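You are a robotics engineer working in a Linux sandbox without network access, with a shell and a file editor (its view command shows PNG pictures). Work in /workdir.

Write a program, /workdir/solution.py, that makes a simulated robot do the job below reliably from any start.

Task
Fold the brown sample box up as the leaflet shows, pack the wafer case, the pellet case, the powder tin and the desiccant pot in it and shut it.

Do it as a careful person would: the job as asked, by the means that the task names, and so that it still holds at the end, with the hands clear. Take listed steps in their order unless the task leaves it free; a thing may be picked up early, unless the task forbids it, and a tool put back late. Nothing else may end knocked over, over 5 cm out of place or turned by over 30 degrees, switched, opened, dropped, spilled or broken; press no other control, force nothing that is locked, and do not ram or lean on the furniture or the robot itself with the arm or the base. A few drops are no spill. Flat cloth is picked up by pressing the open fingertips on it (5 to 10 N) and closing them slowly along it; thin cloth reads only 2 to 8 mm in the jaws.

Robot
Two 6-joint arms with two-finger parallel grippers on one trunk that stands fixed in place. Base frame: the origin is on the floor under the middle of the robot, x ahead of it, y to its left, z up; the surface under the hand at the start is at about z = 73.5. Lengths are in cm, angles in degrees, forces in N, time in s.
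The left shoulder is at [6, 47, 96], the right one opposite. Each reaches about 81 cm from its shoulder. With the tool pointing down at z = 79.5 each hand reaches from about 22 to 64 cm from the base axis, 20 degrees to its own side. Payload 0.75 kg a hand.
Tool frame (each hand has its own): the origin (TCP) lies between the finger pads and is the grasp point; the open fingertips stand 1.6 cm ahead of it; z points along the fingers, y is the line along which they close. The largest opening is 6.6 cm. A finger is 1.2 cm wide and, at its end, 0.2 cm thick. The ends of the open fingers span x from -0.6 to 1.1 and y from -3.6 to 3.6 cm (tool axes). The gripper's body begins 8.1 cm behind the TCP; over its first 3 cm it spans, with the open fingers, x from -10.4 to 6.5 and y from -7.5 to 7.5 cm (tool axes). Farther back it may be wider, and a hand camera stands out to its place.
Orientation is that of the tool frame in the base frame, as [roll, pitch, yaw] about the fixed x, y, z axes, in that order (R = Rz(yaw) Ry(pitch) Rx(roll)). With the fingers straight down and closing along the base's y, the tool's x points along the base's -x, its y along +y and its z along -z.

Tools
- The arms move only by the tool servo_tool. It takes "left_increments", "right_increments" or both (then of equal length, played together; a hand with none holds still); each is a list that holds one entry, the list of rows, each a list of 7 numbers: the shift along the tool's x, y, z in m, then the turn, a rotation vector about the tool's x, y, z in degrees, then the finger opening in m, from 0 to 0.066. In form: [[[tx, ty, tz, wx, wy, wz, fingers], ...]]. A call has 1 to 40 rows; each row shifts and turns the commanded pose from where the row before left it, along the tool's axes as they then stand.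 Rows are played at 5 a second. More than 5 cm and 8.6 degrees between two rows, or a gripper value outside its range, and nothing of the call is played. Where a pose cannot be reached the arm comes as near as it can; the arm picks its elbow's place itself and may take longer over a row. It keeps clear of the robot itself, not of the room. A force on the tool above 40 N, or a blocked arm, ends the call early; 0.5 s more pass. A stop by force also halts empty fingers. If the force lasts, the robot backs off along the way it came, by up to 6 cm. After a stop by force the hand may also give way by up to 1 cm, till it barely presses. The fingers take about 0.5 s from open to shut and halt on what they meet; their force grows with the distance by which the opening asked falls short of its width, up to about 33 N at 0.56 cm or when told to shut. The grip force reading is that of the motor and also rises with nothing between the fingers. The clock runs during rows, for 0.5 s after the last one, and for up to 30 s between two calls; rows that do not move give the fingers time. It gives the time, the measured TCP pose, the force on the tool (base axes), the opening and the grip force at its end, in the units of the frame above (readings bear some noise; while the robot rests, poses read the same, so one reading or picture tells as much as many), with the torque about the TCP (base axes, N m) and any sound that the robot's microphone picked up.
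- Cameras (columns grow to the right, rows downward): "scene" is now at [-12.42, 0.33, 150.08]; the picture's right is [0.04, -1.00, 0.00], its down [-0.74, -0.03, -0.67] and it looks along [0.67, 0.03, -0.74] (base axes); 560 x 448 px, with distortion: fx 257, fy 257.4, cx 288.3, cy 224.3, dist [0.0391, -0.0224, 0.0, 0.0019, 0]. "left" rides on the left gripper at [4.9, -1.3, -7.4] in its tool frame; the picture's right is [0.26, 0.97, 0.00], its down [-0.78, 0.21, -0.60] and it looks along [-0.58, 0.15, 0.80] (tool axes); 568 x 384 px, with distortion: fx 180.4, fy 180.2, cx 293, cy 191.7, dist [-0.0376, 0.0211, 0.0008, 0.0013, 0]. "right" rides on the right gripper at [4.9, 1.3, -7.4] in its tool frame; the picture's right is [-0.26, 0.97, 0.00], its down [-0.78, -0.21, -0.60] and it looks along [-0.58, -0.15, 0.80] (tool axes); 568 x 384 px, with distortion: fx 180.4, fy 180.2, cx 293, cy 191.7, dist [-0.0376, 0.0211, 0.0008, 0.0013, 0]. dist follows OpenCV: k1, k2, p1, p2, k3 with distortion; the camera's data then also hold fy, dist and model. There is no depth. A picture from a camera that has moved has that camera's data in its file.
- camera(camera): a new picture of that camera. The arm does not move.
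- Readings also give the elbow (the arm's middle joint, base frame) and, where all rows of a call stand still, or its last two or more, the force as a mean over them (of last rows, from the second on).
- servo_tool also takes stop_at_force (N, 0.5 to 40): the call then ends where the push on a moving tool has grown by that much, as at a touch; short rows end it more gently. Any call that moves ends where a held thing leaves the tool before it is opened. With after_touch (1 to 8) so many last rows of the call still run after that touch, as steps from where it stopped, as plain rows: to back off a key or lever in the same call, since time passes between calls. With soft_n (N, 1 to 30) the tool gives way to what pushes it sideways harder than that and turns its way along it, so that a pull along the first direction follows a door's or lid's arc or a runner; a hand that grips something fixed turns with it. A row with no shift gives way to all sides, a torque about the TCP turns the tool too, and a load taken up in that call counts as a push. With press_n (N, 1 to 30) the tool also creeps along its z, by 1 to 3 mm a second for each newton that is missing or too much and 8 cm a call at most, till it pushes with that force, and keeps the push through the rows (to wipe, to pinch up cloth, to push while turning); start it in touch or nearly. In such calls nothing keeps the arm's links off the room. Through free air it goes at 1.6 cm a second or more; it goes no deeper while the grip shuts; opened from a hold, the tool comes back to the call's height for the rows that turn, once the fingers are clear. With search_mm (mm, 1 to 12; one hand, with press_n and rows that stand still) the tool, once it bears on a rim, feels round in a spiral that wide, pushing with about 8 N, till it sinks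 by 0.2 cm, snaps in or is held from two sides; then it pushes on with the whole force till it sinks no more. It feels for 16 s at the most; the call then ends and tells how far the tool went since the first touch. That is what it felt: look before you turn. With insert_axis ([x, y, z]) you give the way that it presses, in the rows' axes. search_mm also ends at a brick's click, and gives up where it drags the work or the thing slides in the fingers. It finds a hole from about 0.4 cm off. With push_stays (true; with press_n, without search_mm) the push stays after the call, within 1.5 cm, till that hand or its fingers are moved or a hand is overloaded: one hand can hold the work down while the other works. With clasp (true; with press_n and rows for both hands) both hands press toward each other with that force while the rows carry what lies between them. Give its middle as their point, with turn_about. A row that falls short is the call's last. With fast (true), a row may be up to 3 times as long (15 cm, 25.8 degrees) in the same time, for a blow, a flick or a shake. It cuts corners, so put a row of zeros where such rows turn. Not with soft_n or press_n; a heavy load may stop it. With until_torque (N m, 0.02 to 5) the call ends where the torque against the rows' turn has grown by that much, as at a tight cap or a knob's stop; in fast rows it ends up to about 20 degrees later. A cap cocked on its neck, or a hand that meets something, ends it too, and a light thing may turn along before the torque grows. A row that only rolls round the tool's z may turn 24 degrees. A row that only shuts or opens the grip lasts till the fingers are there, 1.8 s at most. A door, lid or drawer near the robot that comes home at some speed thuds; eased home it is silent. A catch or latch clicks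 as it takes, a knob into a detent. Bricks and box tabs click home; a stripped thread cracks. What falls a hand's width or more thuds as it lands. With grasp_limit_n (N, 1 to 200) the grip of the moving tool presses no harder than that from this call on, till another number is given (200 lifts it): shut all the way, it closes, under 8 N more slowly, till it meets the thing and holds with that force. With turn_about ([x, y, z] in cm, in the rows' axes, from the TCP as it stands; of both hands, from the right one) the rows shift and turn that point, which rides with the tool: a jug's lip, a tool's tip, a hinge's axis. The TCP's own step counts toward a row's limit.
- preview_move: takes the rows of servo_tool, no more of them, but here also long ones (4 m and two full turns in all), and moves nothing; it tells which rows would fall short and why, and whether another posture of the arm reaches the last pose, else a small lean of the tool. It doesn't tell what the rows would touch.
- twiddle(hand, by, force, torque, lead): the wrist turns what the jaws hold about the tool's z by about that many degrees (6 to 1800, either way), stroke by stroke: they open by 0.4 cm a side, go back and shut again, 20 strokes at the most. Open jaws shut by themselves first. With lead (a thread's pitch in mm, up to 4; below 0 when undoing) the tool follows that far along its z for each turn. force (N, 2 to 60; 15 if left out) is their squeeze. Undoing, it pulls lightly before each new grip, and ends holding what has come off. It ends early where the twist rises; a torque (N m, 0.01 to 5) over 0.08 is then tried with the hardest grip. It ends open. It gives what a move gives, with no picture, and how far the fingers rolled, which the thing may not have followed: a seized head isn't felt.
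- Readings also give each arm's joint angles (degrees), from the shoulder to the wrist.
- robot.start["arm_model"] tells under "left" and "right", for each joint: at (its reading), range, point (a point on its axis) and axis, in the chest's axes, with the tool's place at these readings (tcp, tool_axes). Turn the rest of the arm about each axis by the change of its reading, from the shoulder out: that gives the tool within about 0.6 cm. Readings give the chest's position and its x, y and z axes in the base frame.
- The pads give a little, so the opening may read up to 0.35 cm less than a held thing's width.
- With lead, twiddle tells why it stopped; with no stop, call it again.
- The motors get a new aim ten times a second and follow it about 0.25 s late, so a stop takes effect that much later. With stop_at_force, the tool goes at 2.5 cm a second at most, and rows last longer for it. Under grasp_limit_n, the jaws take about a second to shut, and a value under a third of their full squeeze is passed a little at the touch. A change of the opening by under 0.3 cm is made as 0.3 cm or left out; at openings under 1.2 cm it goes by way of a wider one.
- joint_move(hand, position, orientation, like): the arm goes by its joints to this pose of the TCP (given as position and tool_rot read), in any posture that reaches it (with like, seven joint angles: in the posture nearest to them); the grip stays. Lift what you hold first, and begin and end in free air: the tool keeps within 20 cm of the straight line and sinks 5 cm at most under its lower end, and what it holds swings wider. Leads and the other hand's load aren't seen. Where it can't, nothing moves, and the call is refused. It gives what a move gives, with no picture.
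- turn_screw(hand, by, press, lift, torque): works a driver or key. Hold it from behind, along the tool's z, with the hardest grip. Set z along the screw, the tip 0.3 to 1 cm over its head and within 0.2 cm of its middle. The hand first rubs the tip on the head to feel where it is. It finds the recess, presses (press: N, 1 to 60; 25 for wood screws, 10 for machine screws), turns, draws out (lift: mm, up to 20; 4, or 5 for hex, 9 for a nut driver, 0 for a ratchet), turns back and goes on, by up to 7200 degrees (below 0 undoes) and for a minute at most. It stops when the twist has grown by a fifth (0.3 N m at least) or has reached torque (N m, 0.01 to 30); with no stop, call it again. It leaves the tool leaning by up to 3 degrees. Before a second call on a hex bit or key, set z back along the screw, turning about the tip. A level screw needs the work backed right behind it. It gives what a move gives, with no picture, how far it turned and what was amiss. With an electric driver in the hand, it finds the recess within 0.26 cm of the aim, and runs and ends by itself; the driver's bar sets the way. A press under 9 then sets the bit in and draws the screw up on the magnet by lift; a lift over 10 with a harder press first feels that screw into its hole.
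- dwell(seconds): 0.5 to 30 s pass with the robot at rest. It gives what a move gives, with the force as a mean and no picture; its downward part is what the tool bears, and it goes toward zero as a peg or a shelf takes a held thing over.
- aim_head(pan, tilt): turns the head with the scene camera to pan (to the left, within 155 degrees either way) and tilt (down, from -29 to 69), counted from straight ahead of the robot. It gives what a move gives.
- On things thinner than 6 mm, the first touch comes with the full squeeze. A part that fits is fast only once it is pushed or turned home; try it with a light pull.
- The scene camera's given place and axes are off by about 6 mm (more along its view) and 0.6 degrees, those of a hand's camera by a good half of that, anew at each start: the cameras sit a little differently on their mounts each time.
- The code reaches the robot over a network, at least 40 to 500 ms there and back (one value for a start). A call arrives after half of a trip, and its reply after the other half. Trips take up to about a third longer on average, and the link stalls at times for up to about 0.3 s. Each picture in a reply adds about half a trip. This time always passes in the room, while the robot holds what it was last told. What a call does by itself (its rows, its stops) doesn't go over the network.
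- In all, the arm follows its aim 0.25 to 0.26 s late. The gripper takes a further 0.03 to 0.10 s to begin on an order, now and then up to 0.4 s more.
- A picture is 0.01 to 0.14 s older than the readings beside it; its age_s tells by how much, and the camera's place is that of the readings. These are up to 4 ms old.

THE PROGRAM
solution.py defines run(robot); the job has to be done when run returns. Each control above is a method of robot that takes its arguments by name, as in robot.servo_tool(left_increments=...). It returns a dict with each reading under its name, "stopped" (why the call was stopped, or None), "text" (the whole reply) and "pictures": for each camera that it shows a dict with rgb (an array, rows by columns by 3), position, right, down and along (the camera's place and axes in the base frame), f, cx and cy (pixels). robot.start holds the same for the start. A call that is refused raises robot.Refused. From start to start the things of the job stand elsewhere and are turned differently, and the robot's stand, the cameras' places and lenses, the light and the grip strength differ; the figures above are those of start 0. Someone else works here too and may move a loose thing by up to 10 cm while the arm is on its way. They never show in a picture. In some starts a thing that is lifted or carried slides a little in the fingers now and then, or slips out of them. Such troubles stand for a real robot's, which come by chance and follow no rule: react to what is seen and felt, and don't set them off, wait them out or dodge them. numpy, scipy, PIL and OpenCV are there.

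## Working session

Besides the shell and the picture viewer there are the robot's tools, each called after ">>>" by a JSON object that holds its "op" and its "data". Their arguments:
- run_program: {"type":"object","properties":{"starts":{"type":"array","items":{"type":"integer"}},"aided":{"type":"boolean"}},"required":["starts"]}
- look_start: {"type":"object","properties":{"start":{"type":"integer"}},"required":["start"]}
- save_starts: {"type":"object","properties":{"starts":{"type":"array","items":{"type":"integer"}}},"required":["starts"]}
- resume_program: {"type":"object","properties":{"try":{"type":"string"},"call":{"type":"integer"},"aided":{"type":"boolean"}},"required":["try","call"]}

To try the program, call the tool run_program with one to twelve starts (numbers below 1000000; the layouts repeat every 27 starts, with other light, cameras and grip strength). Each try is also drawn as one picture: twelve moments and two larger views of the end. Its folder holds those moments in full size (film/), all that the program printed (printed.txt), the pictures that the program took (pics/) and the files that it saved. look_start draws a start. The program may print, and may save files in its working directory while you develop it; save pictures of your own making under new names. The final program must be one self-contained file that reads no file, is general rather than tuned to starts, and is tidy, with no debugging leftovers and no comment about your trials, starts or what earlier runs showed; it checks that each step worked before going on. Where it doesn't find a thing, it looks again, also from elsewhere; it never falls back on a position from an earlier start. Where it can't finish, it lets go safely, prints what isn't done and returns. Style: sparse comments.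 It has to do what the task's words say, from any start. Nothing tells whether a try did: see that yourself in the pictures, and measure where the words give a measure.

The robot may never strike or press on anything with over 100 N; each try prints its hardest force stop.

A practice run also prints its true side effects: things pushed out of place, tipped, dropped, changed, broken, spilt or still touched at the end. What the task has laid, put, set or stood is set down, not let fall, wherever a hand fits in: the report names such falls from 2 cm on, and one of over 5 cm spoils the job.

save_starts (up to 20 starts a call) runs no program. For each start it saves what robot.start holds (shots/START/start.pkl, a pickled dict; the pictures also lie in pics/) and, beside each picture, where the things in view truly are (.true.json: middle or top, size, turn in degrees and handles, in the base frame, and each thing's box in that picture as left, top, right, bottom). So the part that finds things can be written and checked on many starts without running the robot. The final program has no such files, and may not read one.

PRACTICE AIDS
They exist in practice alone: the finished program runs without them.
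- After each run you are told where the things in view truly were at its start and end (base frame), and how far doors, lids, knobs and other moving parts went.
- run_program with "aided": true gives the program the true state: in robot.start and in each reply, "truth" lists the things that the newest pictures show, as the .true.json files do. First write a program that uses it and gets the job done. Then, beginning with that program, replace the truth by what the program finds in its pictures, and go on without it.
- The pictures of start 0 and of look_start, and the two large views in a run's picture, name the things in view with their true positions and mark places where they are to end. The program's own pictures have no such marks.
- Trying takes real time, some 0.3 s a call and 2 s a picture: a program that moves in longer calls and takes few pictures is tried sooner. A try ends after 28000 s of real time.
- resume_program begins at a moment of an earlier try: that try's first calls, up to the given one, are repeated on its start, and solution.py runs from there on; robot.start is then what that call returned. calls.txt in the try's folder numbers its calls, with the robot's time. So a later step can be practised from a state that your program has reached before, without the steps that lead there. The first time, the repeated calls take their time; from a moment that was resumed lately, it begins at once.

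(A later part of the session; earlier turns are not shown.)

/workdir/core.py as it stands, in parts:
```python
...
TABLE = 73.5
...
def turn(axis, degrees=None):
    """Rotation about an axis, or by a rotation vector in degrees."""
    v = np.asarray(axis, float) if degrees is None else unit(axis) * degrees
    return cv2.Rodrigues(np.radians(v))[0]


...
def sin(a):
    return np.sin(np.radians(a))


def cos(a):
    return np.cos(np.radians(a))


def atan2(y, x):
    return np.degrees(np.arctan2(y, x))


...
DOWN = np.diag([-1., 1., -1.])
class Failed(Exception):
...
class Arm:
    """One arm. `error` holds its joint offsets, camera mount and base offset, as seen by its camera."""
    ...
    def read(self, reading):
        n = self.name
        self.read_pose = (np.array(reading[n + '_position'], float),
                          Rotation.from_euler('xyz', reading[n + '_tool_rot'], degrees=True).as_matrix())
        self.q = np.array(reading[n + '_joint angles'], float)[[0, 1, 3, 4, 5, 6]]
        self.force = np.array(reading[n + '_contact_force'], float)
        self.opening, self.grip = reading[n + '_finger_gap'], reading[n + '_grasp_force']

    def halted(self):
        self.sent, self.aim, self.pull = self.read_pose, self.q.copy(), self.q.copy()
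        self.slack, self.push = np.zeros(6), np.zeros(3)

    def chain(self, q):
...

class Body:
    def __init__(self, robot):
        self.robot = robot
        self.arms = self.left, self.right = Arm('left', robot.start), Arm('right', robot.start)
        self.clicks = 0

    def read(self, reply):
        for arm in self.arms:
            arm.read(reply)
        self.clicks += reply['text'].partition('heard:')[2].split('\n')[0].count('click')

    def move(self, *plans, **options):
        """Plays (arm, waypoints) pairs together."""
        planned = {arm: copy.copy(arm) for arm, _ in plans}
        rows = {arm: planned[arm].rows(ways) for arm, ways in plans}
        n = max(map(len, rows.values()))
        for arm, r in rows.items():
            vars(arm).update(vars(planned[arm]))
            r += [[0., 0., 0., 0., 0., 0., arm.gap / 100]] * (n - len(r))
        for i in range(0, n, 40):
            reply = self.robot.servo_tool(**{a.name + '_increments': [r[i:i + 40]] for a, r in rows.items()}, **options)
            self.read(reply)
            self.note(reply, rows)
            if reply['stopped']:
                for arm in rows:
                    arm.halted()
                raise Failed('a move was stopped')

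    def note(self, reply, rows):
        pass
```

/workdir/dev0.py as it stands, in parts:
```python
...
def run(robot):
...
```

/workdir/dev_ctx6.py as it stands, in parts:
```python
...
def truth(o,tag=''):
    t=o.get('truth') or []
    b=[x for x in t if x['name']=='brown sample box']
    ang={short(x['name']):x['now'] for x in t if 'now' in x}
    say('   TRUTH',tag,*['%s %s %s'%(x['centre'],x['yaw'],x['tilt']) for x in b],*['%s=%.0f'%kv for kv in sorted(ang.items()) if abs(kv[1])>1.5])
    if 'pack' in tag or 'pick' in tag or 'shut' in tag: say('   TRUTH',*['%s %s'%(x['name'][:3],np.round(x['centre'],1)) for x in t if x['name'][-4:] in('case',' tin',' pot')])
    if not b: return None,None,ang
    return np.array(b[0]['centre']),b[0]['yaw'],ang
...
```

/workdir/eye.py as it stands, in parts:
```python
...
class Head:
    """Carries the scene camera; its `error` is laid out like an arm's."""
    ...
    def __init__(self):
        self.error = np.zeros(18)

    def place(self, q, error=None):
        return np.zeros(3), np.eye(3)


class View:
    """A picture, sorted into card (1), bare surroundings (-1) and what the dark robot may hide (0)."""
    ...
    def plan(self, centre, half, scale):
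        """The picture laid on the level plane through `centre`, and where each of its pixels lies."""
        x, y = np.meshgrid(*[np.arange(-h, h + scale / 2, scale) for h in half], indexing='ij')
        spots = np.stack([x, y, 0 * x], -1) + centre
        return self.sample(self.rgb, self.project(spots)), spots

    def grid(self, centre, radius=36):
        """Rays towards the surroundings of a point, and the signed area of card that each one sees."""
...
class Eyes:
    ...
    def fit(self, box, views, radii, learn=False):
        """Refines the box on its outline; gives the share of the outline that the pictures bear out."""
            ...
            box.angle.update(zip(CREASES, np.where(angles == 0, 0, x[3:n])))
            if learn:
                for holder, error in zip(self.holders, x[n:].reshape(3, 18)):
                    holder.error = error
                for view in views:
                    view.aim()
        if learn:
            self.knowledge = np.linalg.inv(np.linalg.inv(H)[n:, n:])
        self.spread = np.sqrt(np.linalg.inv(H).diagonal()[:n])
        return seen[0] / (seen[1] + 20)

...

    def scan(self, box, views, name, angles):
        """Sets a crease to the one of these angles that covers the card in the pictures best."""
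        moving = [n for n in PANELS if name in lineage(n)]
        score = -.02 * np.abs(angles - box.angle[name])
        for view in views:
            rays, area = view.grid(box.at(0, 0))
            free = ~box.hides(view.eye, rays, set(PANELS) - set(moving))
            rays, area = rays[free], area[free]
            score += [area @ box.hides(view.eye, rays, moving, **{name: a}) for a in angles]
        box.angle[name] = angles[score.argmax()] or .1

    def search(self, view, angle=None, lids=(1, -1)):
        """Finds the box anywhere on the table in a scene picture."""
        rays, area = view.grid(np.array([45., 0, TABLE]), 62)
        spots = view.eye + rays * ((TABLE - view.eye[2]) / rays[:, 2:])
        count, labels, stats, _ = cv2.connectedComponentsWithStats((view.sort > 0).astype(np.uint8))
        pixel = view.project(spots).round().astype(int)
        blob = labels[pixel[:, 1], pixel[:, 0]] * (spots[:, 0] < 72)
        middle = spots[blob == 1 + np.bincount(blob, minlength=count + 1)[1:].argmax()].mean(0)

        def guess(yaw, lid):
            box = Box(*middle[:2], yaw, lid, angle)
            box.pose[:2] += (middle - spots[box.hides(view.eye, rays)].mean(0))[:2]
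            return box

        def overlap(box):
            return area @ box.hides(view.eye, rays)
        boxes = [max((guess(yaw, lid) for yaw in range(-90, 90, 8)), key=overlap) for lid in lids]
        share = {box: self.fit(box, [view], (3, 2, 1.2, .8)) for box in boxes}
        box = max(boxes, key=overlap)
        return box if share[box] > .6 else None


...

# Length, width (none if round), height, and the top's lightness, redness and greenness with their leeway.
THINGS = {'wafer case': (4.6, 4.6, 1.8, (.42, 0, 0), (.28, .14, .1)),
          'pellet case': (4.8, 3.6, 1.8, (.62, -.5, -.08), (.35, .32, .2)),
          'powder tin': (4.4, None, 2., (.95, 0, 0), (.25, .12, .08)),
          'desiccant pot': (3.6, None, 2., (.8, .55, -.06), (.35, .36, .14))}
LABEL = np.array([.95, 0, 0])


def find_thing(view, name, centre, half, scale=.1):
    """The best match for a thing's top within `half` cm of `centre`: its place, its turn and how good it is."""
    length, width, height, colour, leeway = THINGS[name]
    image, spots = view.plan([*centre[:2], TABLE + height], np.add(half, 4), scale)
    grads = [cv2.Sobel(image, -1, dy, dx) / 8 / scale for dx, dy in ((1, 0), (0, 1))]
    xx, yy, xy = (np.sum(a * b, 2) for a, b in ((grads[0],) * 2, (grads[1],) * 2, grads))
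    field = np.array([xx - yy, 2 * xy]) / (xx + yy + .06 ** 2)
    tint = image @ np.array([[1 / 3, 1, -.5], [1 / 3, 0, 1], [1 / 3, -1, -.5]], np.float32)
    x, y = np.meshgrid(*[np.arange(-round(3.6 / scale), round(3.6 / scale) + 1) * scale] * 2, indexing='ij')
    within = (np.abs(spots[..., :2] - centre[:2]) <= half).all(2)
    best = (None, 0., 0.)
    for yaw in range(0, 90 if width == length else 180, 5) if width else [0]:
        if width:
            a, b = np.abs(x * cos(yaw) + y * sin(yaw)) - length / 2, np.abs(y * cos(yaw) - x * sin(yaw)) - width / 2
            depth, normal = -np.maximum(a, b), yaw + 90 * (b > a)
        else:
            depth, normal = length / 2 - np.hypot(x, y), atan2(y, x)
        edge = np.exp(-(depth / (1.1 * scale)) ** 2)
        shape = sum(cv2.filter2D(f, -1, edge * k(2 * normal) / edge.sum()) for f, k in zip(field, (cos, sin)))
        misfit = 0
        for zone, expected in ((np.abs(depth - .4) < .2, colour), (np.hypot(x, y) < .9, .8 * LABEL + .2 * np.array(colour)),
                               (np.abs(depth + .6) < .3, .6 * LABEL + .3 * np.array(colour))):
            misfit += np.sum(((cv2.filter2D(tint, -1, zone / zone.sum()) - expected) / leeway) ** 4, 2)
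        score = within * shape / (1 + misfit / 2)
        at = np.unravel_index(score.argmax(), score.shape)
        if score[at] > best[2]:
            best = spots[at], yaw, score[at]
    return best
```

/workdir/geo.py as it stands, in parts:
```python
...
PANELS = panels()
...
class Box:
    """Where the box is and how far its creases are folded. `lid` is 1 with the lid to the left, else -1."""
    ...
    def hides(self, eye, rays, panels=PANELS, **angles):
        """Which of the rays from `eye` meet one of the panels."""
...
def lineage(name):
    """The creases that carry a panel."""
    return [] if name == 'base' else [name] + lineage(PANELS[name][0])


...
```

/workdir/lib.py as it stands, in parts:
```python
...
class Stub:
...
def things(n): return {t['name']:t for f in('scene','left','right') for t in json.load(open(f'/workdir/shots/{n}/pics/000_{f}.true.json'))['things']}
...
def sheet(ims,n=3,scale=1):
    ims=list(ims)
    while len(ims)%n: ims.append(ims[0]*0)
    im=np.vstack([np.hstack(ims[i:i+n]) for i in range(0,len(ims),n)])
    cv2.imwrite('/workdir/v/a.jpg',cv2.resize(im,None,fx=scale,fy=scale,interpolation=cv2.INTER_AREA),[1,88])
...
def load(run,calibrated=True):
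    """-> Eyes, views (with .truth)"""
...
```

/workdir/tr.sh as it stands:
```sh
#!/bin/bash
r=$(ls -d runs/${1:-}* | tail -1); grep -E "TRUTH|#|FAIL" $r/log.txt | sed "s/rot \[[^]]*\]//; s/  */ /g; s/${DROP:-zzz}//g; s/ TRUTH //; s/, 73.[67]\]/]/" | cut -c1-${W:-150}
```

View /workdir/runs/033_start10/film.png

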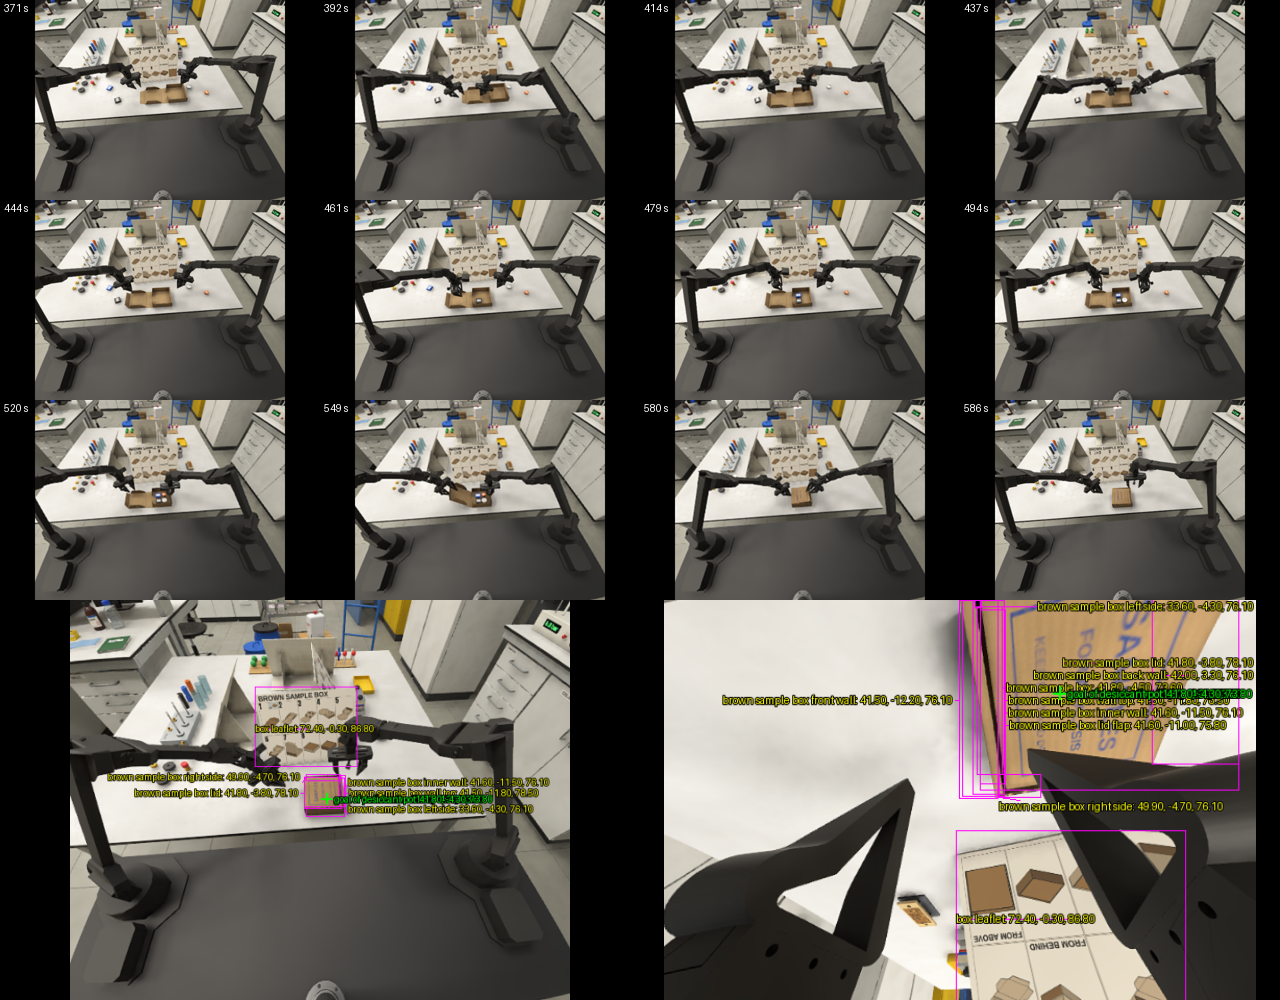

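```bash
cd /workdir && for r in 020 021 022 023_start10 023_start23 024 025; do echo "== $r"; grep -a "^STAGES" runs/${r}*/solution.py | cut -c1-300; done; W=150 ./tr.sh 025 | head -50; echo; W=150 ./tr.sh 027 | head -24;  W=150 ./tr.sh 029 | head -16
```

```text
== 020
== 021
STAGES=['drag()', 'fold_side(1)', 'fold_side(-1)', 'fold_ears()', 'roll_front()', 'away(J.fore)', 'fold_wing(1)', 'fold_wing(-1)', 'fold_wing(0)', 'end']
== 022
STAGES=['drag()', 'fold_side(1)', 'fold_side(-1)', 'fold_ears()', 'roll_front()', 'away(J.fore)', 'fold_wing(1)', 'fold_wing(-1)', 'fold_wing(0)', 'end']
== 023_start10
STAGES=['drag()', 'fold_side(1)', 'fold_side(-1)', 'fold_ears()', 'raise_front()', 'roll_front()', 'shift(41.5,-13,2)', 'fold_wing(1)', 'fold_wing(-1)', 'fold_wing(0)', 'end']
== 023_start23
STAGES=['drag()', 'fold_side(1)', 'fold_side(-1)', 'fold_ears()', 'raise_front()', 'roll_front()', 'shift(41.5,-13,2)', 'fold_wing(1)', 'fold_wing(-1)', 'fold_wing(0)', 'end']
== 024
== 025
STAGES=['nudges()', 'raise_front()', 'roll_front()', 'shift(41.5,-13,2)', 'fold_wing(1)', 'shift(44.5,-13,2)', 'fold_wing(-1)', 'fold_wing(0)', 'end']
# STAGE nudges() call 54
_nudged [42.4, -6.4] -6.0 0 Lbear=87 Lfear=80 Lside=81 Rbear=81 Rfear=81 Rside=70
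# STAGE raise_front() call 57
pinched [42.4, -6.3] -6.0 0 Lbear=87 Lfear=80 Lside=81 Rbear=81 Rfear=81 Rside=70 Wtop=15 innerW=19
_started [42.5, -6.3] -6.0 0 Lbear=87 Lfear=80 Lside=81 Rbear=81 Rfear=81 Rside=70 Wtop=2 innerW=5
up [42.5, -6.3] -6.0 0 Lbear=87 Lfear=84 Lside=78 Rbear=81 Rfear=81 Rside=70 Wtop=10 fW=69 innerW=12
_half [42.5, -6.3] -6.0 0 Lbear=87 Lfear=80 Lside=78 Rbear=81 Rfear=81 Rside=70 Wtop=4 fW=34 innerW=7
# STAGE roll_front() call 67
up2 [42.5, -6.3] -6.0 0 Lbear=87 Lfear=108 Lside=76 Rbear=81 Rfear=102 Rside=70 Wtop=14 fW=94 innerW=15
open [42.5, -6.3] -6.0 0 Lbear=87 Lfear=114 Lside=74 Rbear=81 Rfear=110 Rside=71 Wtop=33 fW=96 innerW=20
a [42.5, -6.3] -6.0 0 Lbear=87 Lfear=116 Lside=76 Rbear=81 Rfear=117 Rside=76 Wtop=37 fW=96 innerW=36
b [42.5, -6.3] -6.0 0 Lbear=87 Lfear=117 Lside=78 Rbear=81 Rfear=118 Rside=78 Wtop=35 fW=95 innerW=45
c [42.5, -6.3] -5.0 0 Lbear=87 Lfear=117 Lside=79 Rbear=81 Rfear=118 Rside=79 Wtop=29 fW=94 innerW=57
209.8 r # stops so far: 1, the hardest at 40 N | stopped in row 4 (right hand): the force on the tool passed its limit at 40 N (the readings are from 
FAILED a move was stopped: stopped in row 4 (right hand): the force on the tool passed its limit at 40 N (the readings are from after the stop); the c

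# STAGE raise_front() call 54
_braced [42.5, -6.3] -6.0 0 Lbear=87 Lfear=80 Lside=74 Rbear=81 Rfear=81 Rside=67
pinched [42.6, -6.3] -5.0 0 Lbear=87 Lfear=80 Lside=74 Rfear=81 Rside=67 Wtop=15 innerW=19
_started [42.7, -6.3] -5.0 0 Lbear=87 Lfear=80 Lside=73 Rfear=81 Rside=67 Wtop=2 innerW=5
up [42.7, -6.3] -5.0 0 Lbear=87 Lfear=85 Lside=74 Rbear=81 Rfear=83 Rside=67 Wtop=10 fW=75 innerW=13
stood [42.7, -6.3] -5.0 0 Lbear=87 Lfear=89 Lside=91 Rbear=81 Rfear=84 Rside=67 Wtop=9 fW=77 innerW=12
open [42.7, -6.3] -5.0 0 Lbear=87 Lfear=90 Lside=91 Rbear=81 Rfear=109 Rside=70 Wtop=43 fW=91 innerW=19
down [42.7, -6.3] -5.0 0 Lbear=87 Lfear=90 Lside=91 Rbear=81 Rfear=116 Rside=92 Wtop=81 fW=88 innerW=20
_half [42.7, -6.3] -5.0 0 Lbear=87 Lfear=87 Lside=91 Rbear=81 Rfear=81 Rside=76 Wtop=33 fW=37 innerW=6
# STAGE roll_front() call 73
up2 [42.7, -6.3] -5.0 0 Lbear=87 Lfear=90 Lside=91 Rbear=81 Rfear=102 Rside=78 Wtop=59 fW=87 innerW=11
a [42.7, -6.3] -5.0 0 Lbear=87 Lfear=90 Lside=91 Rbear=81 Rfear=107 Rside=89 Wtop=82 fW=87 innerW=16
b [42.7, -6.3] -5.0 0 Lbear=87 Lfear=89 Lside=91 Rbear=81 Rfear=98 Rside=92 Wtop=85 fW=82 innerW=30
c [42.8, -6.4] -5.0 0 Lbear=87 Lfear=90 Lside=91 Rbear=80 Rfear=90 Rside=90 Wtop=69 fW=87 innerW=83
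d [42.8, -6.5] -5.0 0 Lbear=87 Lfear=90 Lside=91 Rbear=80 Rfear=90 Rside=88 Wtop=72 fW=90 innerW=108
_front [42.8, -6.5] -5.0 0 Lbear=87 Lfear=90 Lside=91 Rbear=80 Rfear=90 Rside=88 Wtop=70 fW=90 innerW=108
# STAGE shift(41.5,-13,2) call 86
_shifted [41.7, -12.8] 0.0 0 Lbear=87 Lfear=79 Lside=80 Rbear=80 Rfear=81 Rside=77 Wtop=45 fW=50 innerW=61
_shifted [41.4, -13.1] 2.0 0 Lbear=87 Lfear=79 Lside=80 Rbear=80 Rfear=81 Rside=77 Wtop=45 fW=50 innerW=60
# STAGE fold_wing(1) call 94
pinched [40.9, -13.0] 3.0 0 Lbear=87 Lfear=79 Lside=80 Rbear=80 Rfear=81 Rside=77 Rwing=36 innerW=60
_started [40.9, -13.0] 3.0 0 Lbear=87 Lside=80 Rbear=80 Rfear=81 Rside=77 Rwing=14 innerW=60
swept [41.0, -12.9] 3.0 0 Lbear=87 Lfear=79 Lside=80 Rbear=80 Rside=77 Rwing=172 innerW=60
_wing [41.0, -12.9] 3.0 0 Lbear=87 Lfear=79 Lside=80 Rbear=80 Rside=77 Rwing=95
# STAGE roll_front() call 73
up2 [42.7, -6.3] -5.0 0 Lbear=87 Lfear=90 Lside=91 Rbear=81 Rfear=102 Rside=77 Wtop=58 fW=87 innerW=11
a [42.7, -6.3] -5.0 0 Lbear=87 Lfear=90 Lside=91 Rbear=81 Rfear=108 Rside=89 Wtop=81 fW=88 innerW=16
b [42.7, -6.3] -5.0 0 Lbear=87 Lfear=89 Lside=91 Rbear=81 Rfear=98 Rside=92 Wtop=86 fW=83 innerW=29
c [42.8, -6.5] -5.0 0 Lbear=87 Lfear=90 Lside=91 Rbear=80 Rfear=90 Rside=90 Wtop=70 fW=87 innerW=84
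d [42.8, -6.5] -5.0 0 Lbear=87 Lfear=90 Lside=91 Rbear=80 Rfear=91 Rside=88 Wtop=70 fW=90 innerW=104
218.9 r # heard: click, click aim [ 45.55 -13.91 0.8 ] err [ 0.14 -0.19 -0.5 ] push [ 0. 2. -22.] F [ 3. 1. 16.] gap 0.88 12.6
pulled [42.8, -6.4] -5.0 0 Lbear=87 Lfear=90 Lside=91 Rbear=80 Rfear=90 Rside=89 Wtop=82 fW=90 innerW=99
_free [42.8, -6.4] -5.0 0 Lbear=87 Lfear=90 Lside=91 Rbear=80 Rfear=90 Rside=89 Wtop=81 fW=90 innerW=98
pressed [42.8, -6.4] -5.0 0 Lbear=87 Lfear=90 Lside=91 Rbear=80 Rfear=90 Rside=89 Wtop=81 fW=90 innerW=98
pressed [42.8, -6.4] -5.0 0 Lbear=87 Lfear=90 Lside=91 Rbear=80 Rfear=90 Rside=89 Wtop=87 fW=89 innerW=92
_front [42.8, -6.4] -5.0 0 Lbear=87 Lfear=90 Lside=91 Rbear=80 Rfear=90 Rside=89 Wtop=87 fW=89 innerW=92
# STAGE shift(41.5,-13,2) call 94
_shifted [41.9, -12.7] 1.0 0 Lbear=87 Lfear=90 Lside=91 Rbear=80 Rfear=90 Rside=89 Wtop=87 fW=89 innerW=92
# STAGE fold_wing(1) call 98
FAILED the left hand cannot reach [54.1 10.5 74.7] [ 37.9 70.57 26.74 2.53 88.64 -49.96]
```

```bash
cd /workdir && cat feas.py; cat lay.py; python3 - <<'E'
import json
for n in range(27):
    T={t['name']:t for f in('scene','left','right') for t in json.load(open(f'/workdir/shots/{n}/pics/000_{f}.true.json'))['things']}
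    b=T['brown sample box']
    print(n,b['centre'][:2],b['yaw'],*[(k[:3],*[round(x) for x in T[k]['centre'][:2]]) if k in T else k for k in('wafer case','pellet case','powder tin','desiccant pot','box leaflet')])
E
```

```text
"""feas.py 'op;op' yaws [xs ys]: margin map (cm) per box place"""
import sys,pickle,numpy as np
exec(''.join(open(f).read() for f in('core.py','geo.py','fold.py')))
P={}
start=pickle.load(open('shots/10/start.pkl','rb'))
class R: start=start
def margin(arm,q):
    p,R,ax,pt=arm.chain(q); tilt=max(0,np.degrees(np.arcsin(R[0,2])))
    m={'q1':(71.5-q[1])/2.6,'q2':(q[2]-12)/4.5,'q4':(q[4]-13)/2.5,'q4h':(126-q[4])/2,'q5':(175-abs(q[5]))/2,'q3':(175-abs(q[3]))/2,'body':p[0]-24.5-.16*tilt}
    k=min(m,key=m.get); return m[k],arm.name[0]+k
LOW[:]=-999;HIGH[:]=999
def rows(self,ways):
    for w in ways:
        p0,R0=self.aimed(w.point); p=p0 if w.p is None else np.array(w.p,float); R=R0 if w.R is None else w.R
        q=self.joints(p-R@w.point,R,self.aim)
        if q is None: J.worst=(-9,self.name[0]+'far'); raise Failed
        self.aim=self.q=q; self.push=np.zeros(3) if w.push is None else np.array(w.push,float)
        if w.p is not None: J.worst=min(J.worst,margin(self,q))
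Arm.rows=rows
class D(Job):
    def snap(s,*a): pass
    def look(s,*a): return 175
def go(op,pose):
    global J
    J=D(R); J.move=lambda *pl,**k:([a.rows(w) for a,w in pl],{'text':'click, click'})[1]; J.assign(Box(*pose,1)); J.worst=(9,'')
    for a,y in((J.body.left,25),(J.body.right,-25)): a.aim=a.q=a.joints(np.array([40,y,90.]),DOWN,a.q)
    for k in J.box.angle:
        if 'side' in k and 'fold_side' not in op: J.box.angle[k]=78
    try: eval('J.'+op)
    except Failed: pass
    return J.worst
if __name__=='__main__':
    xs=eval(sys.argv[3]) if len(sys.argv)>3 else np.arange(39,47.1,2); ys=eval(sys.argv[4]) if len(sys.argv)>4 else np.arange(-16,6,2)
    for op in sys.argv[1].split(';'):
        best=[]
        for yaw in eval(sys.argv[2]):
            M=[[go(op,(x,y,yaw)) for y in ys] for x in xs]
            best+=[(round(m[0],1),x,y,yaw,m[1]) for x,r in zip(xs,M) for y,m in zip(ys,r)]
            if len(sys.argv)>5:
                print(op,yaw,'\n   ',*['%9d'%y for y in ys])
                for x,r in zip(xs,M): print('%3d'%x,*['%4.1f%5s'%m for m in r])
        print(op,*['%.1f@(%g,%g,%g)%s'%b for b in sorted(best)[::-1][:5]])
import cam,json,cv2,numpy as np
ims=[];s=3.2
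for n in range(27):
    c=cam.load(f'shots/{n}/pics/000_scene'); im=cam.warp(c,[78,62,73.5],[0,-1/s,0],[-1/s,0,0],int(124*s),int(56*s))[:,:,::-1].copy()
    px=lambda x,y:(int((62-y)*s),int((78-x)*s))
    for t in json.load(open(f'shots/{n}/pics/000_scene.true.json'))['things']+json.load(open(f'shots/{n}/pics/000_left.true.json'))['things']+json.load(open(f'shots/{n}/pics/000_right.true.json'))['things']:
        if 'box' not in t['name']: cv2.circle(im,px(*t['centre'][:2]),9,(0,0,255),1)
    cv2.rectangle(im,px(40+13,-6+30.7),px(40-13,-6-18),(0,160,0),1); cv2.putText(im,str(n),(5,20),0,.7,(255,0,0),2)
    ims.append(im)
ims.append(ims[0]*0)
cv2.imwrite('v/a.jpg',np.vstack([np.hstack(ims[i:i+4]) for i in range(0,28,4)]))
0 [45.7, 13.5] -169.0 ('waf', 57, 35) ('pel', 50, 45) ('pow', 55, -35) ('des', 42, -20) box leaflet
1 [46.7, 19.8] -1.0 ('waf', 31, 33) ('pel', 34, 54) ('pow', 49, -23) ('des', 34, 2) box leaflet
2 [43.8, -5.5] -18.0 ('waf', 36, 27) ('pel', 65, 33) ('pow', 36, -27) ('des', 47, -28) box leaflet
3 [44.9, 9.5] 2.0 ('waf', 63, 41) ('pel', 57, 48) ('pow', 54, -14) ('des', 39, -28) box leaflet
4 [44.4, 3.1] 31.0 ('waf', 63, 38) ('pel', 53, 53) ('pow', 49, -32) ('des', 43, -26) box leaflet
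5 [46.3, 3.4] 3.0 ('waf', 41, 45) ('pel', 56, 38) ('pow', 46, -20) ('des', 35, -16) box leaflet
6 [41.0, -0.4] -25.0 ('waf', 33, 24) ('pel', 39, 34) ('pow', 33, -26) ('des', 55, -29) box leaflet
7 [42.4, 1.6] 12.0 ('waf', 63, 24) ('pel', 55, 34) ('pow', 52, -34) ('des', 34, -27) box leaflet
8 [47.3, -5.3] 19.0 ('waf', 41, 33) ('pel', 60, 23) ('pow', 66, -30) ('des', 57, -27) box leaflet
9 [44.6, 5.6] 26.0 ('waf', 54, 35) ('pel', 53, 46) ('pow', 36, -24) ('des', 33, -17) box leaflet
10 [48.3, -6.6] 1.0 ('waf', 43, 32) ('pel', 57, 41) ('pow', 53, -30) ('des', 45, -43) box leaflet
11 [45.1, -9.3] -2.0 ('waf', 35, 41) ('pel', 49, 35) ('pow', 42, -32) ('des', 63, -42) box leaflet
12 [51.0, 2.3] -7.0 ('waf', 39, 34) ('pel', 47, 40) ('pow', 46, -34) ('des', 59, -25) box leaflet
13 [46.6, -7.5] -7.0 ('waf', 46, 40) ('pel', 43, 28) ('pow', 54, -34) ('des', 37, -28) box leaflet
14 [47.2, 0.2] 5.0 ('waf', 34, 35) ('pel', 52, 37) ('pow', 32, 1) ('des', 62, -30) box leaflet
15 [40.6, 3.1] 9.0 ('waf', 54, 38) ('pel', 42, 46) ('pow', 71, -24) ('des', 35, -21) box leaflet
16 [46.9, -3.2] 17.0 ('waf', 63, 24) ('pel', 36, 33) ('pow', 38, -31) ('des', 59, -38) box leaflet
17 [45.5, -12.0] 7.0 ('waf', 38, 26) ('pel', 63, 18) ('pow', 58, -38) ('des', 45, -34) box leaflet
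18 [40.8, 6.0] 8.0 ('waf', 50, 48) ('pel', 38, 44) ('pow', 35, -20) ('des', 32, -13) box leaflet
19 [47.5, -5.6] 14.0 ('waf', 41, 39) ('pel', 38, 29) ('pow', 46, -32) ('des', 54, -36) box leaflet
20 [43.1, 2.6] 11.0 ('waf', 60, 49) ('pel', 36, 39) ('pow', 50, -33) ('des', 58, -20) box leaflet
21 [42.6, 3.5] 30.0 ('waf', 63, 39) ('pel', 57, 28) ('pow', 45, -35) ('des', 34, -23) box leaflet
22 [42.0, -1.3] -13.0 ('waf', 49, 37) ('pel', 41, 37) ('pow', 70, -28) ('des', 41, -31) box leaflet
23 [45.5, -1.0] 0.0 ('waf', 44, 40) ('pel', 55, 34) ('pow', 68, -25) ('des', 51, -26) box leaflet
24 [49.4, -2.0] 1.0 ('waf', 41, 35) ('pel', 60, 35) ('pow', 54, -31) ('des', 63, -23) box leaflet
25 [47.4, 4.8] 2.0 ('waf', 38, 39) ('pel', 62, 40) ('pow', 37, -36) ('des', 31, -9) box leaflet
26 [47.2, -0.5] 11.0 ('waf', 66, 34) ('pel', 38, 41) ('pow', 40, -38) ('des', 51, -30) box leaflet
```

```bash
cd /workdir && cat t4.py t5.py t6.py; grep -ah "#" runs/*/log.txt | grep -av STAGE | sed 's/^[0-9.]* [lr] # //; s/ aim .*//; s/[0-9.-]\+/N/g' | sort | uniq -c | sort -rn | cut -c1-260 | head; grep -ah FAILED runs/*/log.txt | cut -c1-420 | sort -u | head -8; cat > t7.py <<'E'
from lib import *
ims=[]
for r in('035_start27','035_start28','035_start42','035_start44'):
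    E,V=load(r); v=[x for x in V if x.q is None][-1]
    im,sp=v.plan(np.array([50,0,TABLE]),(30,68),.25)
    ims.append((np.clip(im[::-1,::-1,::-1],0,1.2)*210).astype(np.uint8))
sheet(ims,2)
E
python3 t7.py
```

```text
from lib import *
ims=[]
for run in('035_start27','035_start28','035_start42','035_start44'):
    E,V=load(run); T=V[0].truth['brown sample box']; b=Box(*T['centre'][:2],(T['yaw']+90)%180-90,-1 if '27' in run else 1); E.fit(b,V[1:17],(1,.5,.25))
    for name in('left','right','scene'):
        W=[v for v in V[:18] if v.holder.name==name]; st=[]
        for v in W:
            px=v.project(b.at(0,0,.25)+np.random.uniform([-7,-16,0],[7,28,0],(800,3))@b.axes.T); px=px[((px>0)&(px<[559,383])).all(1)].astype(int)
            c=v.rgb[px[:,1],px[:,0]]; c=c[c.mean(1)>.4]; ch=(c[:,0]-c[:,2])/(c[:,0]+c[:,2]); st.append(np.percentile(ch,30))
        s='%s %s card chroma %.2f..%.2f'%(run[-2:],name,min(st),max(st))
        if name!='scene':
            m=np.max([cv2.GaussianBlur(v.rgb.mean(2),(0,0),.3) for v in W],0); v=W[0]; p,R=v.holder.place(v.q); eye=R.T@(v.eye-p)
            # rectify on the planes of the inner faces
            for sy in(1,-1):
                x,z=np.meshgrid(np.arange(-1.5,2.5,.02),np.arange(-1.5,2.5,.02)); P=np.stack([x,0*x+sy*v.d['gap']/2,z],-1)
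                im=v.sample(m,v.project(p+P@R.T)); im=cv2.cvtColor((im.clip(0,1)*255).astype(np.uint8),8)
                cv2.line(im,(0,155),(199,155),(0,0,255)); cv2.line(im,(75,0),(75,199),(0,0,255)); cv2.line(im,(115,0),(115,199),(0,0,255)); cv2.putText(im,run[-2:]+name[0],(2,195),0,.5,(255,0,0)); ims.append(im)
        print(s)
sheet(ims,4)
from lib import *
for run in('035_start27','035_start28','035_start42','035_start44'):
    E,V=load(run,False); b=E.search(V[0]); T=V[0].truth['brown sample box']; t=time.time()
    sh=E.fit(b,V[:18],(4,3,2,1.2,.7,.4,.25,.25),learn=True)
    for h in E.holders[:2]:
        e=h.error.copy(); E.sight_fingers(h,[v for v in V[:18] if v.holder is h]); print('  mount',h.error[6:12],'d',(h.error-e)[3:9])
    for v in V: v.aim()
    print(run,'%.2f %.2f'%(sh,E.fit(b,V[:18],(.25,))),b.pose,'%.1fs'%(time.time()-t))
    for n,v in zip(THINGS,V[18:]):
        T=v.truth[n]; p,yaw,s=find_thing(v,n,np.array(T['centre'])+[1,-1,0],(8,8)); per=90 if 'waf' in n else 180
        p2,y2,s2=find_thing(V[17],n,np.array([50,5,0]),(24,56),.2)
        print('  ',n[:3],(p-T['centre'])[:2],(yaw-T['yaw']+per/2)%per-per/2 if 'case' in n else '','%.2f'%s,'scene',(p2-T['centre'])[:2],(y2-T['yaw']+per/2)%per-per/2 if 'case' in n else '','%.2f'%s2)
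from lib import *
V=[]
for run in('035_start27','035_start28','035_start42','035_start44'):
    E,W=load(run); V.append((W[17],{k:t for w in W for k,t in w.truth.items()}))
    print([ ['%.2f'%find_thing(v,m,np.array(v.truth[n]['centre']),(6,6))[2] for m in THINGS] for n,v in zip(THINGS,W[18:])])
for n in(2,3,5,6,9,11,12,14,18,19,20,24):
    r=Stub(n); V.append((View(r.start['pictures']['scene'],Head()),things(n)))
rows=[]; t=time.time()
for name in THINGS:
    a=[];b=[]
    for v,T in V:
        c=np.array(T[name]['centre']); p,_,s=find_thing(v,name,c,(2,2),.2); keep=v.rgb.copy(); u,w=v.project(p).astype(int); v.rgb[w-9:w+9,u-9:u+9]=.95
        q,_,s2=find_thing(v,name,np.array([51,4,0]),(22,55),.2); v.rgb=keep
        for L,x,sc in((a,p,s),(b,q,s2)):
            im=(v.plan(x,(5,5),.1)[0][::-1,::-1,::-1].clip(0,1.2)*210).astype(np.uint8).copy(); cv2.putText(im,'%.2f'%sc,(1,12),0,.45,(0,0,255)); L.append(im)
    rows+=a+b
sheet(rows,16); print((time.time()-t)/16)
      6 right hand out of reach, approached as far as the arm can: row N (row N: the arm would meet the robot's body; short by N cm and N degrees)
      4 stops so far: N, the hardest at N N | stopped in row N (right hand): the force on the tool passed its limit at N N (the readings are from after the stop); the commanded pose is now the measured one
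      4 right hand out of reach, approached as far as the arm can: row N (row N: joint N at its end (N is at the shoulder); short by N cm and N degrees)
      2 stops so far: N, the hardest at N N | stopped in row N (left hand): the force on the tool passed its limit at N N (the readings are from after the stop); the commanded pose is now the measured one
      2 right hand out of reach, approached as far as the arm can: row N (row N: the arm can't take that pose from this posture; short by N cm and N degrees)
      1 heard: click, click
FAILED a move was stopped: stopped in row 1 (right hand): the force on the tool passed its limit at 47 N (the readings are from after the stop); the commanded pose is now the measured one
FAILED a move was stopped: stopped in row 1 (right hand): the force on the tool passed its limit at 49 N (the readings are from after the stop); the commanded pose is now the measured one
FAILED a move was stopped: stopped in row 11 (right hand): the force on the tool passed its limit at 40 N (the readings are from after the stop); the commanded pose is now the measured one
FAILED a move was stopped: stopped in row 16 (left hand): the force on the tool passed its limit at 40 N (the readings are from after the stop); the commanded pose is now the measured one
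FAILED a move was stopped: stopped in row 2 (left hand): the force on the tool passed its limit at 40 N (the readings are from after the stop); the commanded pose is now the measured one
FAILED a move was stopped: stopped in row 23 (right hand): the force on the tool passed its limit at 40 N (the readings are from after the stop); the commanded pose is now the measured one
FAILED a move was stopped: stopped in row 4 (right hand): the force on the tool passed its limit at 40 N (the readings are from after the stop); the commanded pose is now the measured one
FAILED a move was stopped: stopped in row 9 (right hand): the force on the tool passed its limit at 40 N (the readings are from after the stop); the commanded pose is now the measured one
```

View /workdir/v/a.jpg

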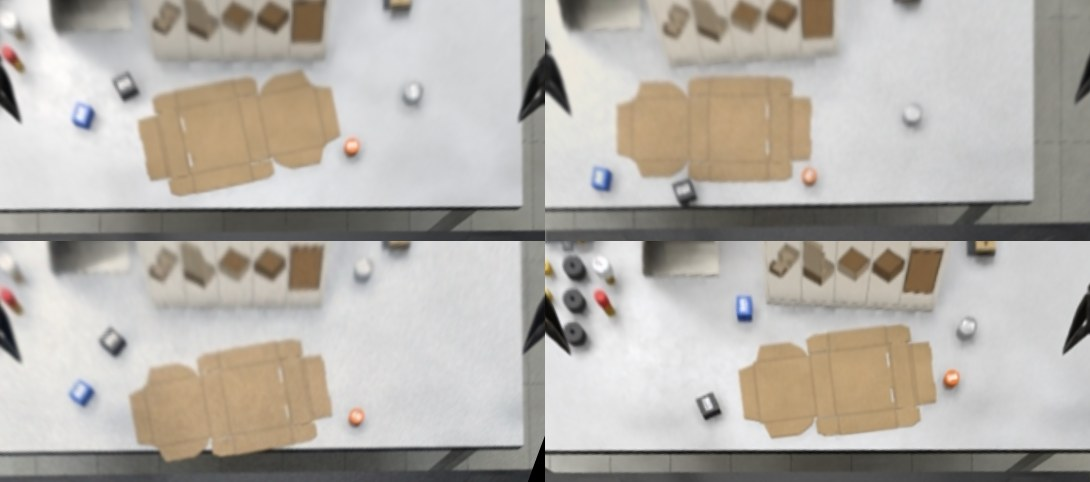

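```bash
cd /workdir && cp core.py core_ctx7.py && cp eye.py eye_ctx7.py && python3 - <<'E'
s=open('core.py').read()
s=s.replace("""        self.error = np.zeros(18)
        self.read(reading)
        self.gap = 6.6
        self.sent = (np.array(reading[name + '_position']) + [0, 0, .4], DOWN)
        self.aim, self.pull, self.slack = self.q.copy(), self.q.copy(), np.zeros(6)
        self.push = np.zeros(3)
""","""        self.error = np.zeros(18)
        self.read(reading)
        self.halted()
""")
s=s.replace("""        self.sent, self.aim, self.pull = self.read_pose, self.q.copy(), self.q.copy()
        self.slack, self.push = np.zeros(6), np.zeros(3)
""","""        \"\"\"Counts on from the measured pose, which is only roughly the commanded one.\"\"\"
        self.sent, self.aim, self.pull, self.adrift = self.read_pose, self.q, self.q, True
        self.slack, self.push = np.zeros(6), np.zeros(3)
        self.gap = float(np.clip(self.opening - .6 * (self.grip > 3), 0, 6.6))
""")
a=s.index('class Body:')
s=s[:a]+'''class Body:
    def __init__(self, robot):
        self.robot = robot
        self.arms = self.left, self.right = Arm('left', robot.start), Arm('right', robot.start)
        self.clicks = 0

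    def call(self, control, **arguments):
        try:
            reply = getattr(self.robot, control)(**arguments)
        except self.robot.Refused as refusal:
            raise Failed(refusal)
        for arm in self.arms:
            arm.read(reply)
            arm.adrift |= arm.name + ' hand out of reach' in reply['text']
        self.clicks += reply['text'].partition('heard:')[2].split('\\n')[0].count('click')
        return reply

    def move(self, *plans, **options):
        """Plays (arm, waypoints) pairs together."""
        planned = {arm: copy.copy(arm) for arm, _ in plans}
        rows = {arm: planned[arm].rows(ways) for arm, ways in plans}
        n = max(map(len, rows.values()))
        for arm, r in rows.items():
            vars(arm).update(vars(planned[arm]))
            r += [[0., 0., 0., 0., 0., 0., arm.gap / 100]] * (n - len(r))
        for i in range(0, n, 40):
            chunks = {arm.name + '_increments': [r[i:i + 40]] for arm, r in rows.items()}
            stopped = self.call('servo_tool', **chunks, **options)['stopped']
            if stopped:
                for arm in rows:
                    arm.halted()
                raise Failed(stopped)

    def settle(self):
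        """Makes the commanded poses those that the rows count from; the hands have to be in free air."""
        for arm in self.arms:
            if arm.adrift:
                p, R = arm.sent
                self.call('joint_move', hand=arm.name, position=p.tolist(), like=np.insert(arm.aim, 2, 0).tolist(),
                          orientation=Rotation.from_matrix(R).as_euler('xyz', degrees=True).tolist())
                arm.adrift = False
'''
open('core.py','w').write(s)

s=open('eye.py').read()
a=s.index('    def scan(self'); b=s.index('    def search(self')
s=s[:a]+'''    def choose(self, box, views, states):
        """Folds the box to whichever of these states, or its present one, covers the card in the pictures best."""
        states = [{name: box.angle[name] for name in states[0]}] + states
        moving = [n for n in PANELS if set(states[0]) & set(lineage(n))]
        score = np.r_[2., np.zeros(len(states) - 1)]
        for view in views:
            rays, area = view.grid(box.at(0, 0))
            free = ~box.hides(view.eye, rays, set(PANELS) - set(moving))
            rays, area = rays[free], area[free]
            score += [area @ box.hides(view.eye, rays, moving, **state) for state in states]
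        box.angle.update(states[score.argmax()])

    def follow(self, box, views, doubts=(), least=.55):
        """Brings the box up to date if it is about where it was; each doubt lists states that creases may be in."""
        new = Box(*box.pose, box.lid, box.angle)
        for radii in (3, 2, 1.2, .7), (1.2, .7, .4, .25):
            new.angle = dict(box.angle)
            for states in doubts:
                self.choose(new, views, states)
            share = self.fit(new, views, radii)
        if share > least:
            box.pose, box.angle = new.pose, new.angle
        return share > least

'''+s[b:]
s=s.replace("        self.spread = np.sqrt(np.linalg.inv(H).diagonal()[:n])\n","")
a=s.index('# Length, width')
s=s[:a]+'''# Length, width (none if round), height, and the top's lightness, redness and greenness with their leeway.
THINGS = {'pellet case': (4.8, 3.6, 1.8, (.62, -.5, -.08), (.35, .32, .2)),
          'desiccant pot': (3.6, None, 2., (.8, .55, -.06), (.35, .36, .14)),
          'wafer case': (4.6, 4.6, 1.8, (.42, 0, 0), (.28, .14, .1)),
          'powder tin': (4.4, None, 2., (.95, 0, 0), (.25, .12, .08))}
LABEL = np.array([.95, 0, 0])


def find_thing(view, box, name, centre, half, avoid=(), scale=.1):
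    """The best match for a thing's top within `half` cm of `centre`: how good it is, its place and its turn."""
    length, width, height, colour, leeway = THINGS[name]
    image, spots = view.plan([*centre[:2], TABLE + height], np.add(half, 4), scale)
    x, y = np.meshgrid(*[np.arange(-round(4 / scale), round(4 / scale) + 1) * scale] * 2, indexing='ij')

    def mean(values, zone):
        return cv2.filter2D(values.astype(np.float32), -1, zone / zone.sum())
    grads = [cv2.Sobel(image, -1, dy, dx) / 8 / scale for dx, dy in ((1, 0), (0, 1))]
    xx, yy, xy = (np.sum(a * b, 2) for a, b in ((grads[0],) * 2, (grads[1],) * 2, grads))
    field = np.array([xx - yy, 2 * xy]) / (xx + yy + .06 ** 2)
    tint = image @ np.array([[1 / 3, 1, -.5], [1 / 3, 0, 1], [1 / 3, -1, -.5]], np.float32)
    card = box.hides(view.eye, spots.reshape(-1, 3) - view.eye).reshape(spots.shape[:2])
    foreign = (np.abs(tint[..., 1] - colour[1] * .7) > abs(colour[1]) * .7 + .12) & (mean(card, np.hypot(x, y) < 1.2) < .01)
    trust = .6 + .4 / (1 + (mean(foreign, np.hypot(x, y) < 4) / .02) ** 2)
    trust *= (np.abs(spots[..., :2] - centre[:2]) <= half).all(2)
    for spot in avoid:
        trust *= np.linalg.norm(spots[..., :2] - spot[:2], axis=2) > 2.5

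    def misfit(zone, expected):
        return np.sum(((mean(tint, zone) - expected) / leeway) ** 4, 2)
    label = misfit(np.hypot(x, y) < .9, .8 * LABEL + .2 * np.array(colour))
    best = 0., None, 0.
    for yaw in range(0, 90 if width == length else 180, round(50 * scale)) if width else [0]:
        if width:
            a, b = np.abs(x * cos(yaw) + y * sin(yaw)) - length / 2, np.abs(y * cos(yaw) - x * sin(yaw)) - width / 2
            depth, normal = -np.maximum(a, b), yaw + 90 * (b > a)
        else:
            depth, normal = length / 2 - np.hypot(x, y), atan2(y, x)
        edge = np.exp(-(depth / (1.1 * scale)) ** 2)
        shape = sum(cv2.filter2D(f, -1, edge * k(2 * normal) / edge.sum()) for f, k in zip(field, (cos, sin)))
        score = trust * shape / (1 + (label + misfit(np.abs(depth - .4) < .2, colour)) / 2)
        at = np.unravel_index(score.argmax(), score.shape)
        if score[at] > best[0]:
            best = score[at], spots[at], yaw
    return best


def bare_table(view):
    """Spots on the table, how far the bare top reaches around each, and the x of the table's near edge."""
    image, spots = view.plan([45, 0, TABLE], (27, 72), .5)
    bare = (image.mean(2) > .72) & (np.ptp(image, axis=2) < .13)
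    room = cv2.distanceTransform(np.pad(bare, 1).astype(np.uint8), cv2.DIST_L2, 5)[1:-1, 1:-1] * .5
    edge = np.percentile(spots[(room > 1.2).argmax(0), 0, 0][np.abs(spots[0, :, 1]) < 45], 30) - 1.2
    return spots.reshape(-1, 3), room.ravel(), edge
'''
open('eye.py','w').write(s)
E
cat > t6.py <<'E'
from lib import *
V=[]
def box_of(T):
    t=T['brown sample box']; y=t['yaw']; return Box(*t['centre'][:2],(y+90)%180-90,1 if abs(y)<90 else -1)
for run in('035_start27','035_start28','035_start42','035_start44'):
    E,W=load(run); T={k:t for w in W for k,t in w.truth.items()}; V.append((W[17],T,run[-2:])); N=('wafer case','pellet case','powder tin','desiccant pot')
    print([ ' '.join('%.2f'%find_thing(v,box_of(T),m,np.array(v.truth[n]['centre']),(6,6))[0] for m in N) for n,v in zip(N,W[18:])])
for n in range(27):
    r=Stub(n); V.append((View(r.start['pictures']['scene'],Head()),things(n),n))
t=time.time(); ims=[]
for v,T,n in V:
    b=box_of(T); out=[]
    for name in THINGS:
        c=np.array(T[name]['centre']); s,p,_=find_thing(v,b,name,c,(1.5,1.5),scale=.2)
        s2,q,_=find_thing(v,b,name,np.array([51,4,0]),(24,60),[np.array(T[k]['centre']) for k in THINGS],.2)
        out.append('%.2f/%.2f'%(s,s2)+('@%d,%d'%tuple(q[:2]) if s2>.38 else ''))
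    sp,room,edge=bare_table(v); print(n,*out,'edge %.1f'%edge,'leaf',T.get('box leaflet',{}).get('centre'))
    ims.append(cv2.cvtColor((np.clip(room.reshape(109,-1)[::-1,::-1]*40,0,255)).astype(np.uint8),8))
print((time.time()-t)/len(V)); sheet(ims,4)
E
python3 t6.py
```

```text
['0.86 0.19 0.37 0.14', '0.14 0.84 0.21 0.07', '0.13 0.12 0.73 0.16', '0.12 0.08 0.23 0.92']
['0.84 0.18 0.30 0.32', '0.11 0.89 0.32 0.09', '0.08 0.13 0.52 0.12', '0.23 0.11 0.27 0.95']
['0.61 0.13 0.42 0.15', '0.16 0.73 0.33 0.08', '0.33 0.12 0.63 0.22', '0.17 0.08 0.33 0.95']
['0.89 0.18 0.33 0.14', '0.26 0.81 0.21 0.11', '0.11 0.12 0.73 0.15', '0.08 0.07 0.24 0.88']
27 0.49/0.30 0.69/0.37 0.62/0.25 0.70/0.41@55,-32 edge 28.3 leaf [73.9, 7.0, 86.8]
28 0.62/0.31 0.65/0.35 0.74/0.19 0.50/0.57@51,-23 edge 29.3 leaf None
42 0.54/0.33 0.75/0.40@30,-8 0.58/0.20 0.63/0.47@53,40 edge 28.8 leaf None
44 0.72/0.28 0.73/0.37 0.73/0.41@58,62 0.77/0.61@71,53 edge 27.8 leaf [73.3, -9.3, 86.8]
0 0.66/0.49@52,47 0.76/0.39@59,-6 0.74/0.54@59,36 0.73/0.54@59,36 edge 28.8 leaf None
1 0.69/0.24 0.67/0.42@44,5 0.74/0.30 0.58/0.43@72,46 edge 28.3 leaf None
2 0.22/0.19 0.77/0.39@45,-25 0.72/0.30 0.63/0.70@70,58 edge 27.3 leaf None
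3 0.58/0.29 0.80/0.35 0.62/0.55@65,-4 0.49/0.46@72,40 edge 28.8 leaf None
4 0.63/0.28 0.74/0.35 0.74/0.33 0.75/0.55@63,-24 edge 27.8 leaf None
5 0.39/0.59@55,40 0.32/0.73@35,-12 0.55/0.56@60,-3 0.18/0.55@46,-17 edge 28.3 leaf None
6 0.65/0.65@40,35 0.44/0.66@57,-27 0.65/0.58@34,25 0.60/0.51@74,32 edge 29.8 leaf None
7 0.63/0.31 0.80/0.36 0.52/0.52@74,35 0.71/0.46@73,27 edge 28.8 leaf None
8 0.28/0.28 0.69/0.40@52,8 0.69/0.38 0.68/0.53@64,19 edge 28.8 leaf None
9 0.55/0.33 0.79/0.37 0.62/0.34 0.52/0.52@67,-20 edge 28.8 leaf None
10 0.27/0.59@57,44 0.70/0.34 0.38/0.66@43,34 0.69/0.55@42,35 edge 28.3 leaf None
11 0.67/0.31 0.01/0.36 0.74/0.33 0.75/0.51@64,21 edge 28.3 leaf None
12 0.65/0.26 0.50/0.34 0.71/0.39@65,32 0.68/0.45@65,26 edge 33.8 leaf None
13 0.63/0.24 0.73/0.31 0.67/0.31 0.64/0.52@73,54 edge 28.3 leaf None
14 0.66/0.35 0.73/0.37 0.78/0.39@73,45 0.83/0.42@69,-17 edge 28.8 leaf None
15 0.63/0.33 0.79/0.40@51,-6 0.68/0.34 0.51/0.49@72,61 edge 28.8 leaf None
16 0.77/0.29 0.23/0.44@53,10 0.02/0.38 0.66/0.50@60,10 edge 28.3 leaf None
17 0.21/0.15 0.75/0.34 0.72/0.26 0.71/0.41@70,25 edge 27.8 leaf None
18 0.60/0.25 0.82/0.34 0.62/0.37 0.65/0.51@61,-13 edge 27.8 leaf None
19 0.78/0.22 0.76/0.36 0.77/0.30 0.76/0.44@72,31 edge 33.3 leaf None
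20 0.69/0.25 0.62/0.36 0.57/0.31 0.72/0.62@73,-26 edge 28.8 leaf None
21 0.62/0.45@58,29 0.81/0.39@57,0 0.61/0.48@64,40 0.77/0.50@66,-13 edge 28.8 leaf None
22 0.63/0.31 0.72/0.37 0.67/0.42@47,35 0.56/0.53@72,-29 edge 28.3 leaf None
23 0.63/0.29 0.72/0.37 0.63/0.35 0.00/0.58@58,-10 edge 33.3 leaf None
24 0.60/0.40@61,32 0.05/0.39@58,-14 0.59/0.42@74,39 0.68/0.52@42,32 edge 28.3 leaf None
25 0.40/0.37 0.71/0.38@57,-4 0.69/0.45@40,39 0.73/0.63@40,39 edge 29.3 leaf None
26 0.22/0.66@35,39 0.64/0.42@48,-29 0.32/0.64@62,33 0.66/0.57@69,51 edge 26.3 leaf None
2.383296981934578
```

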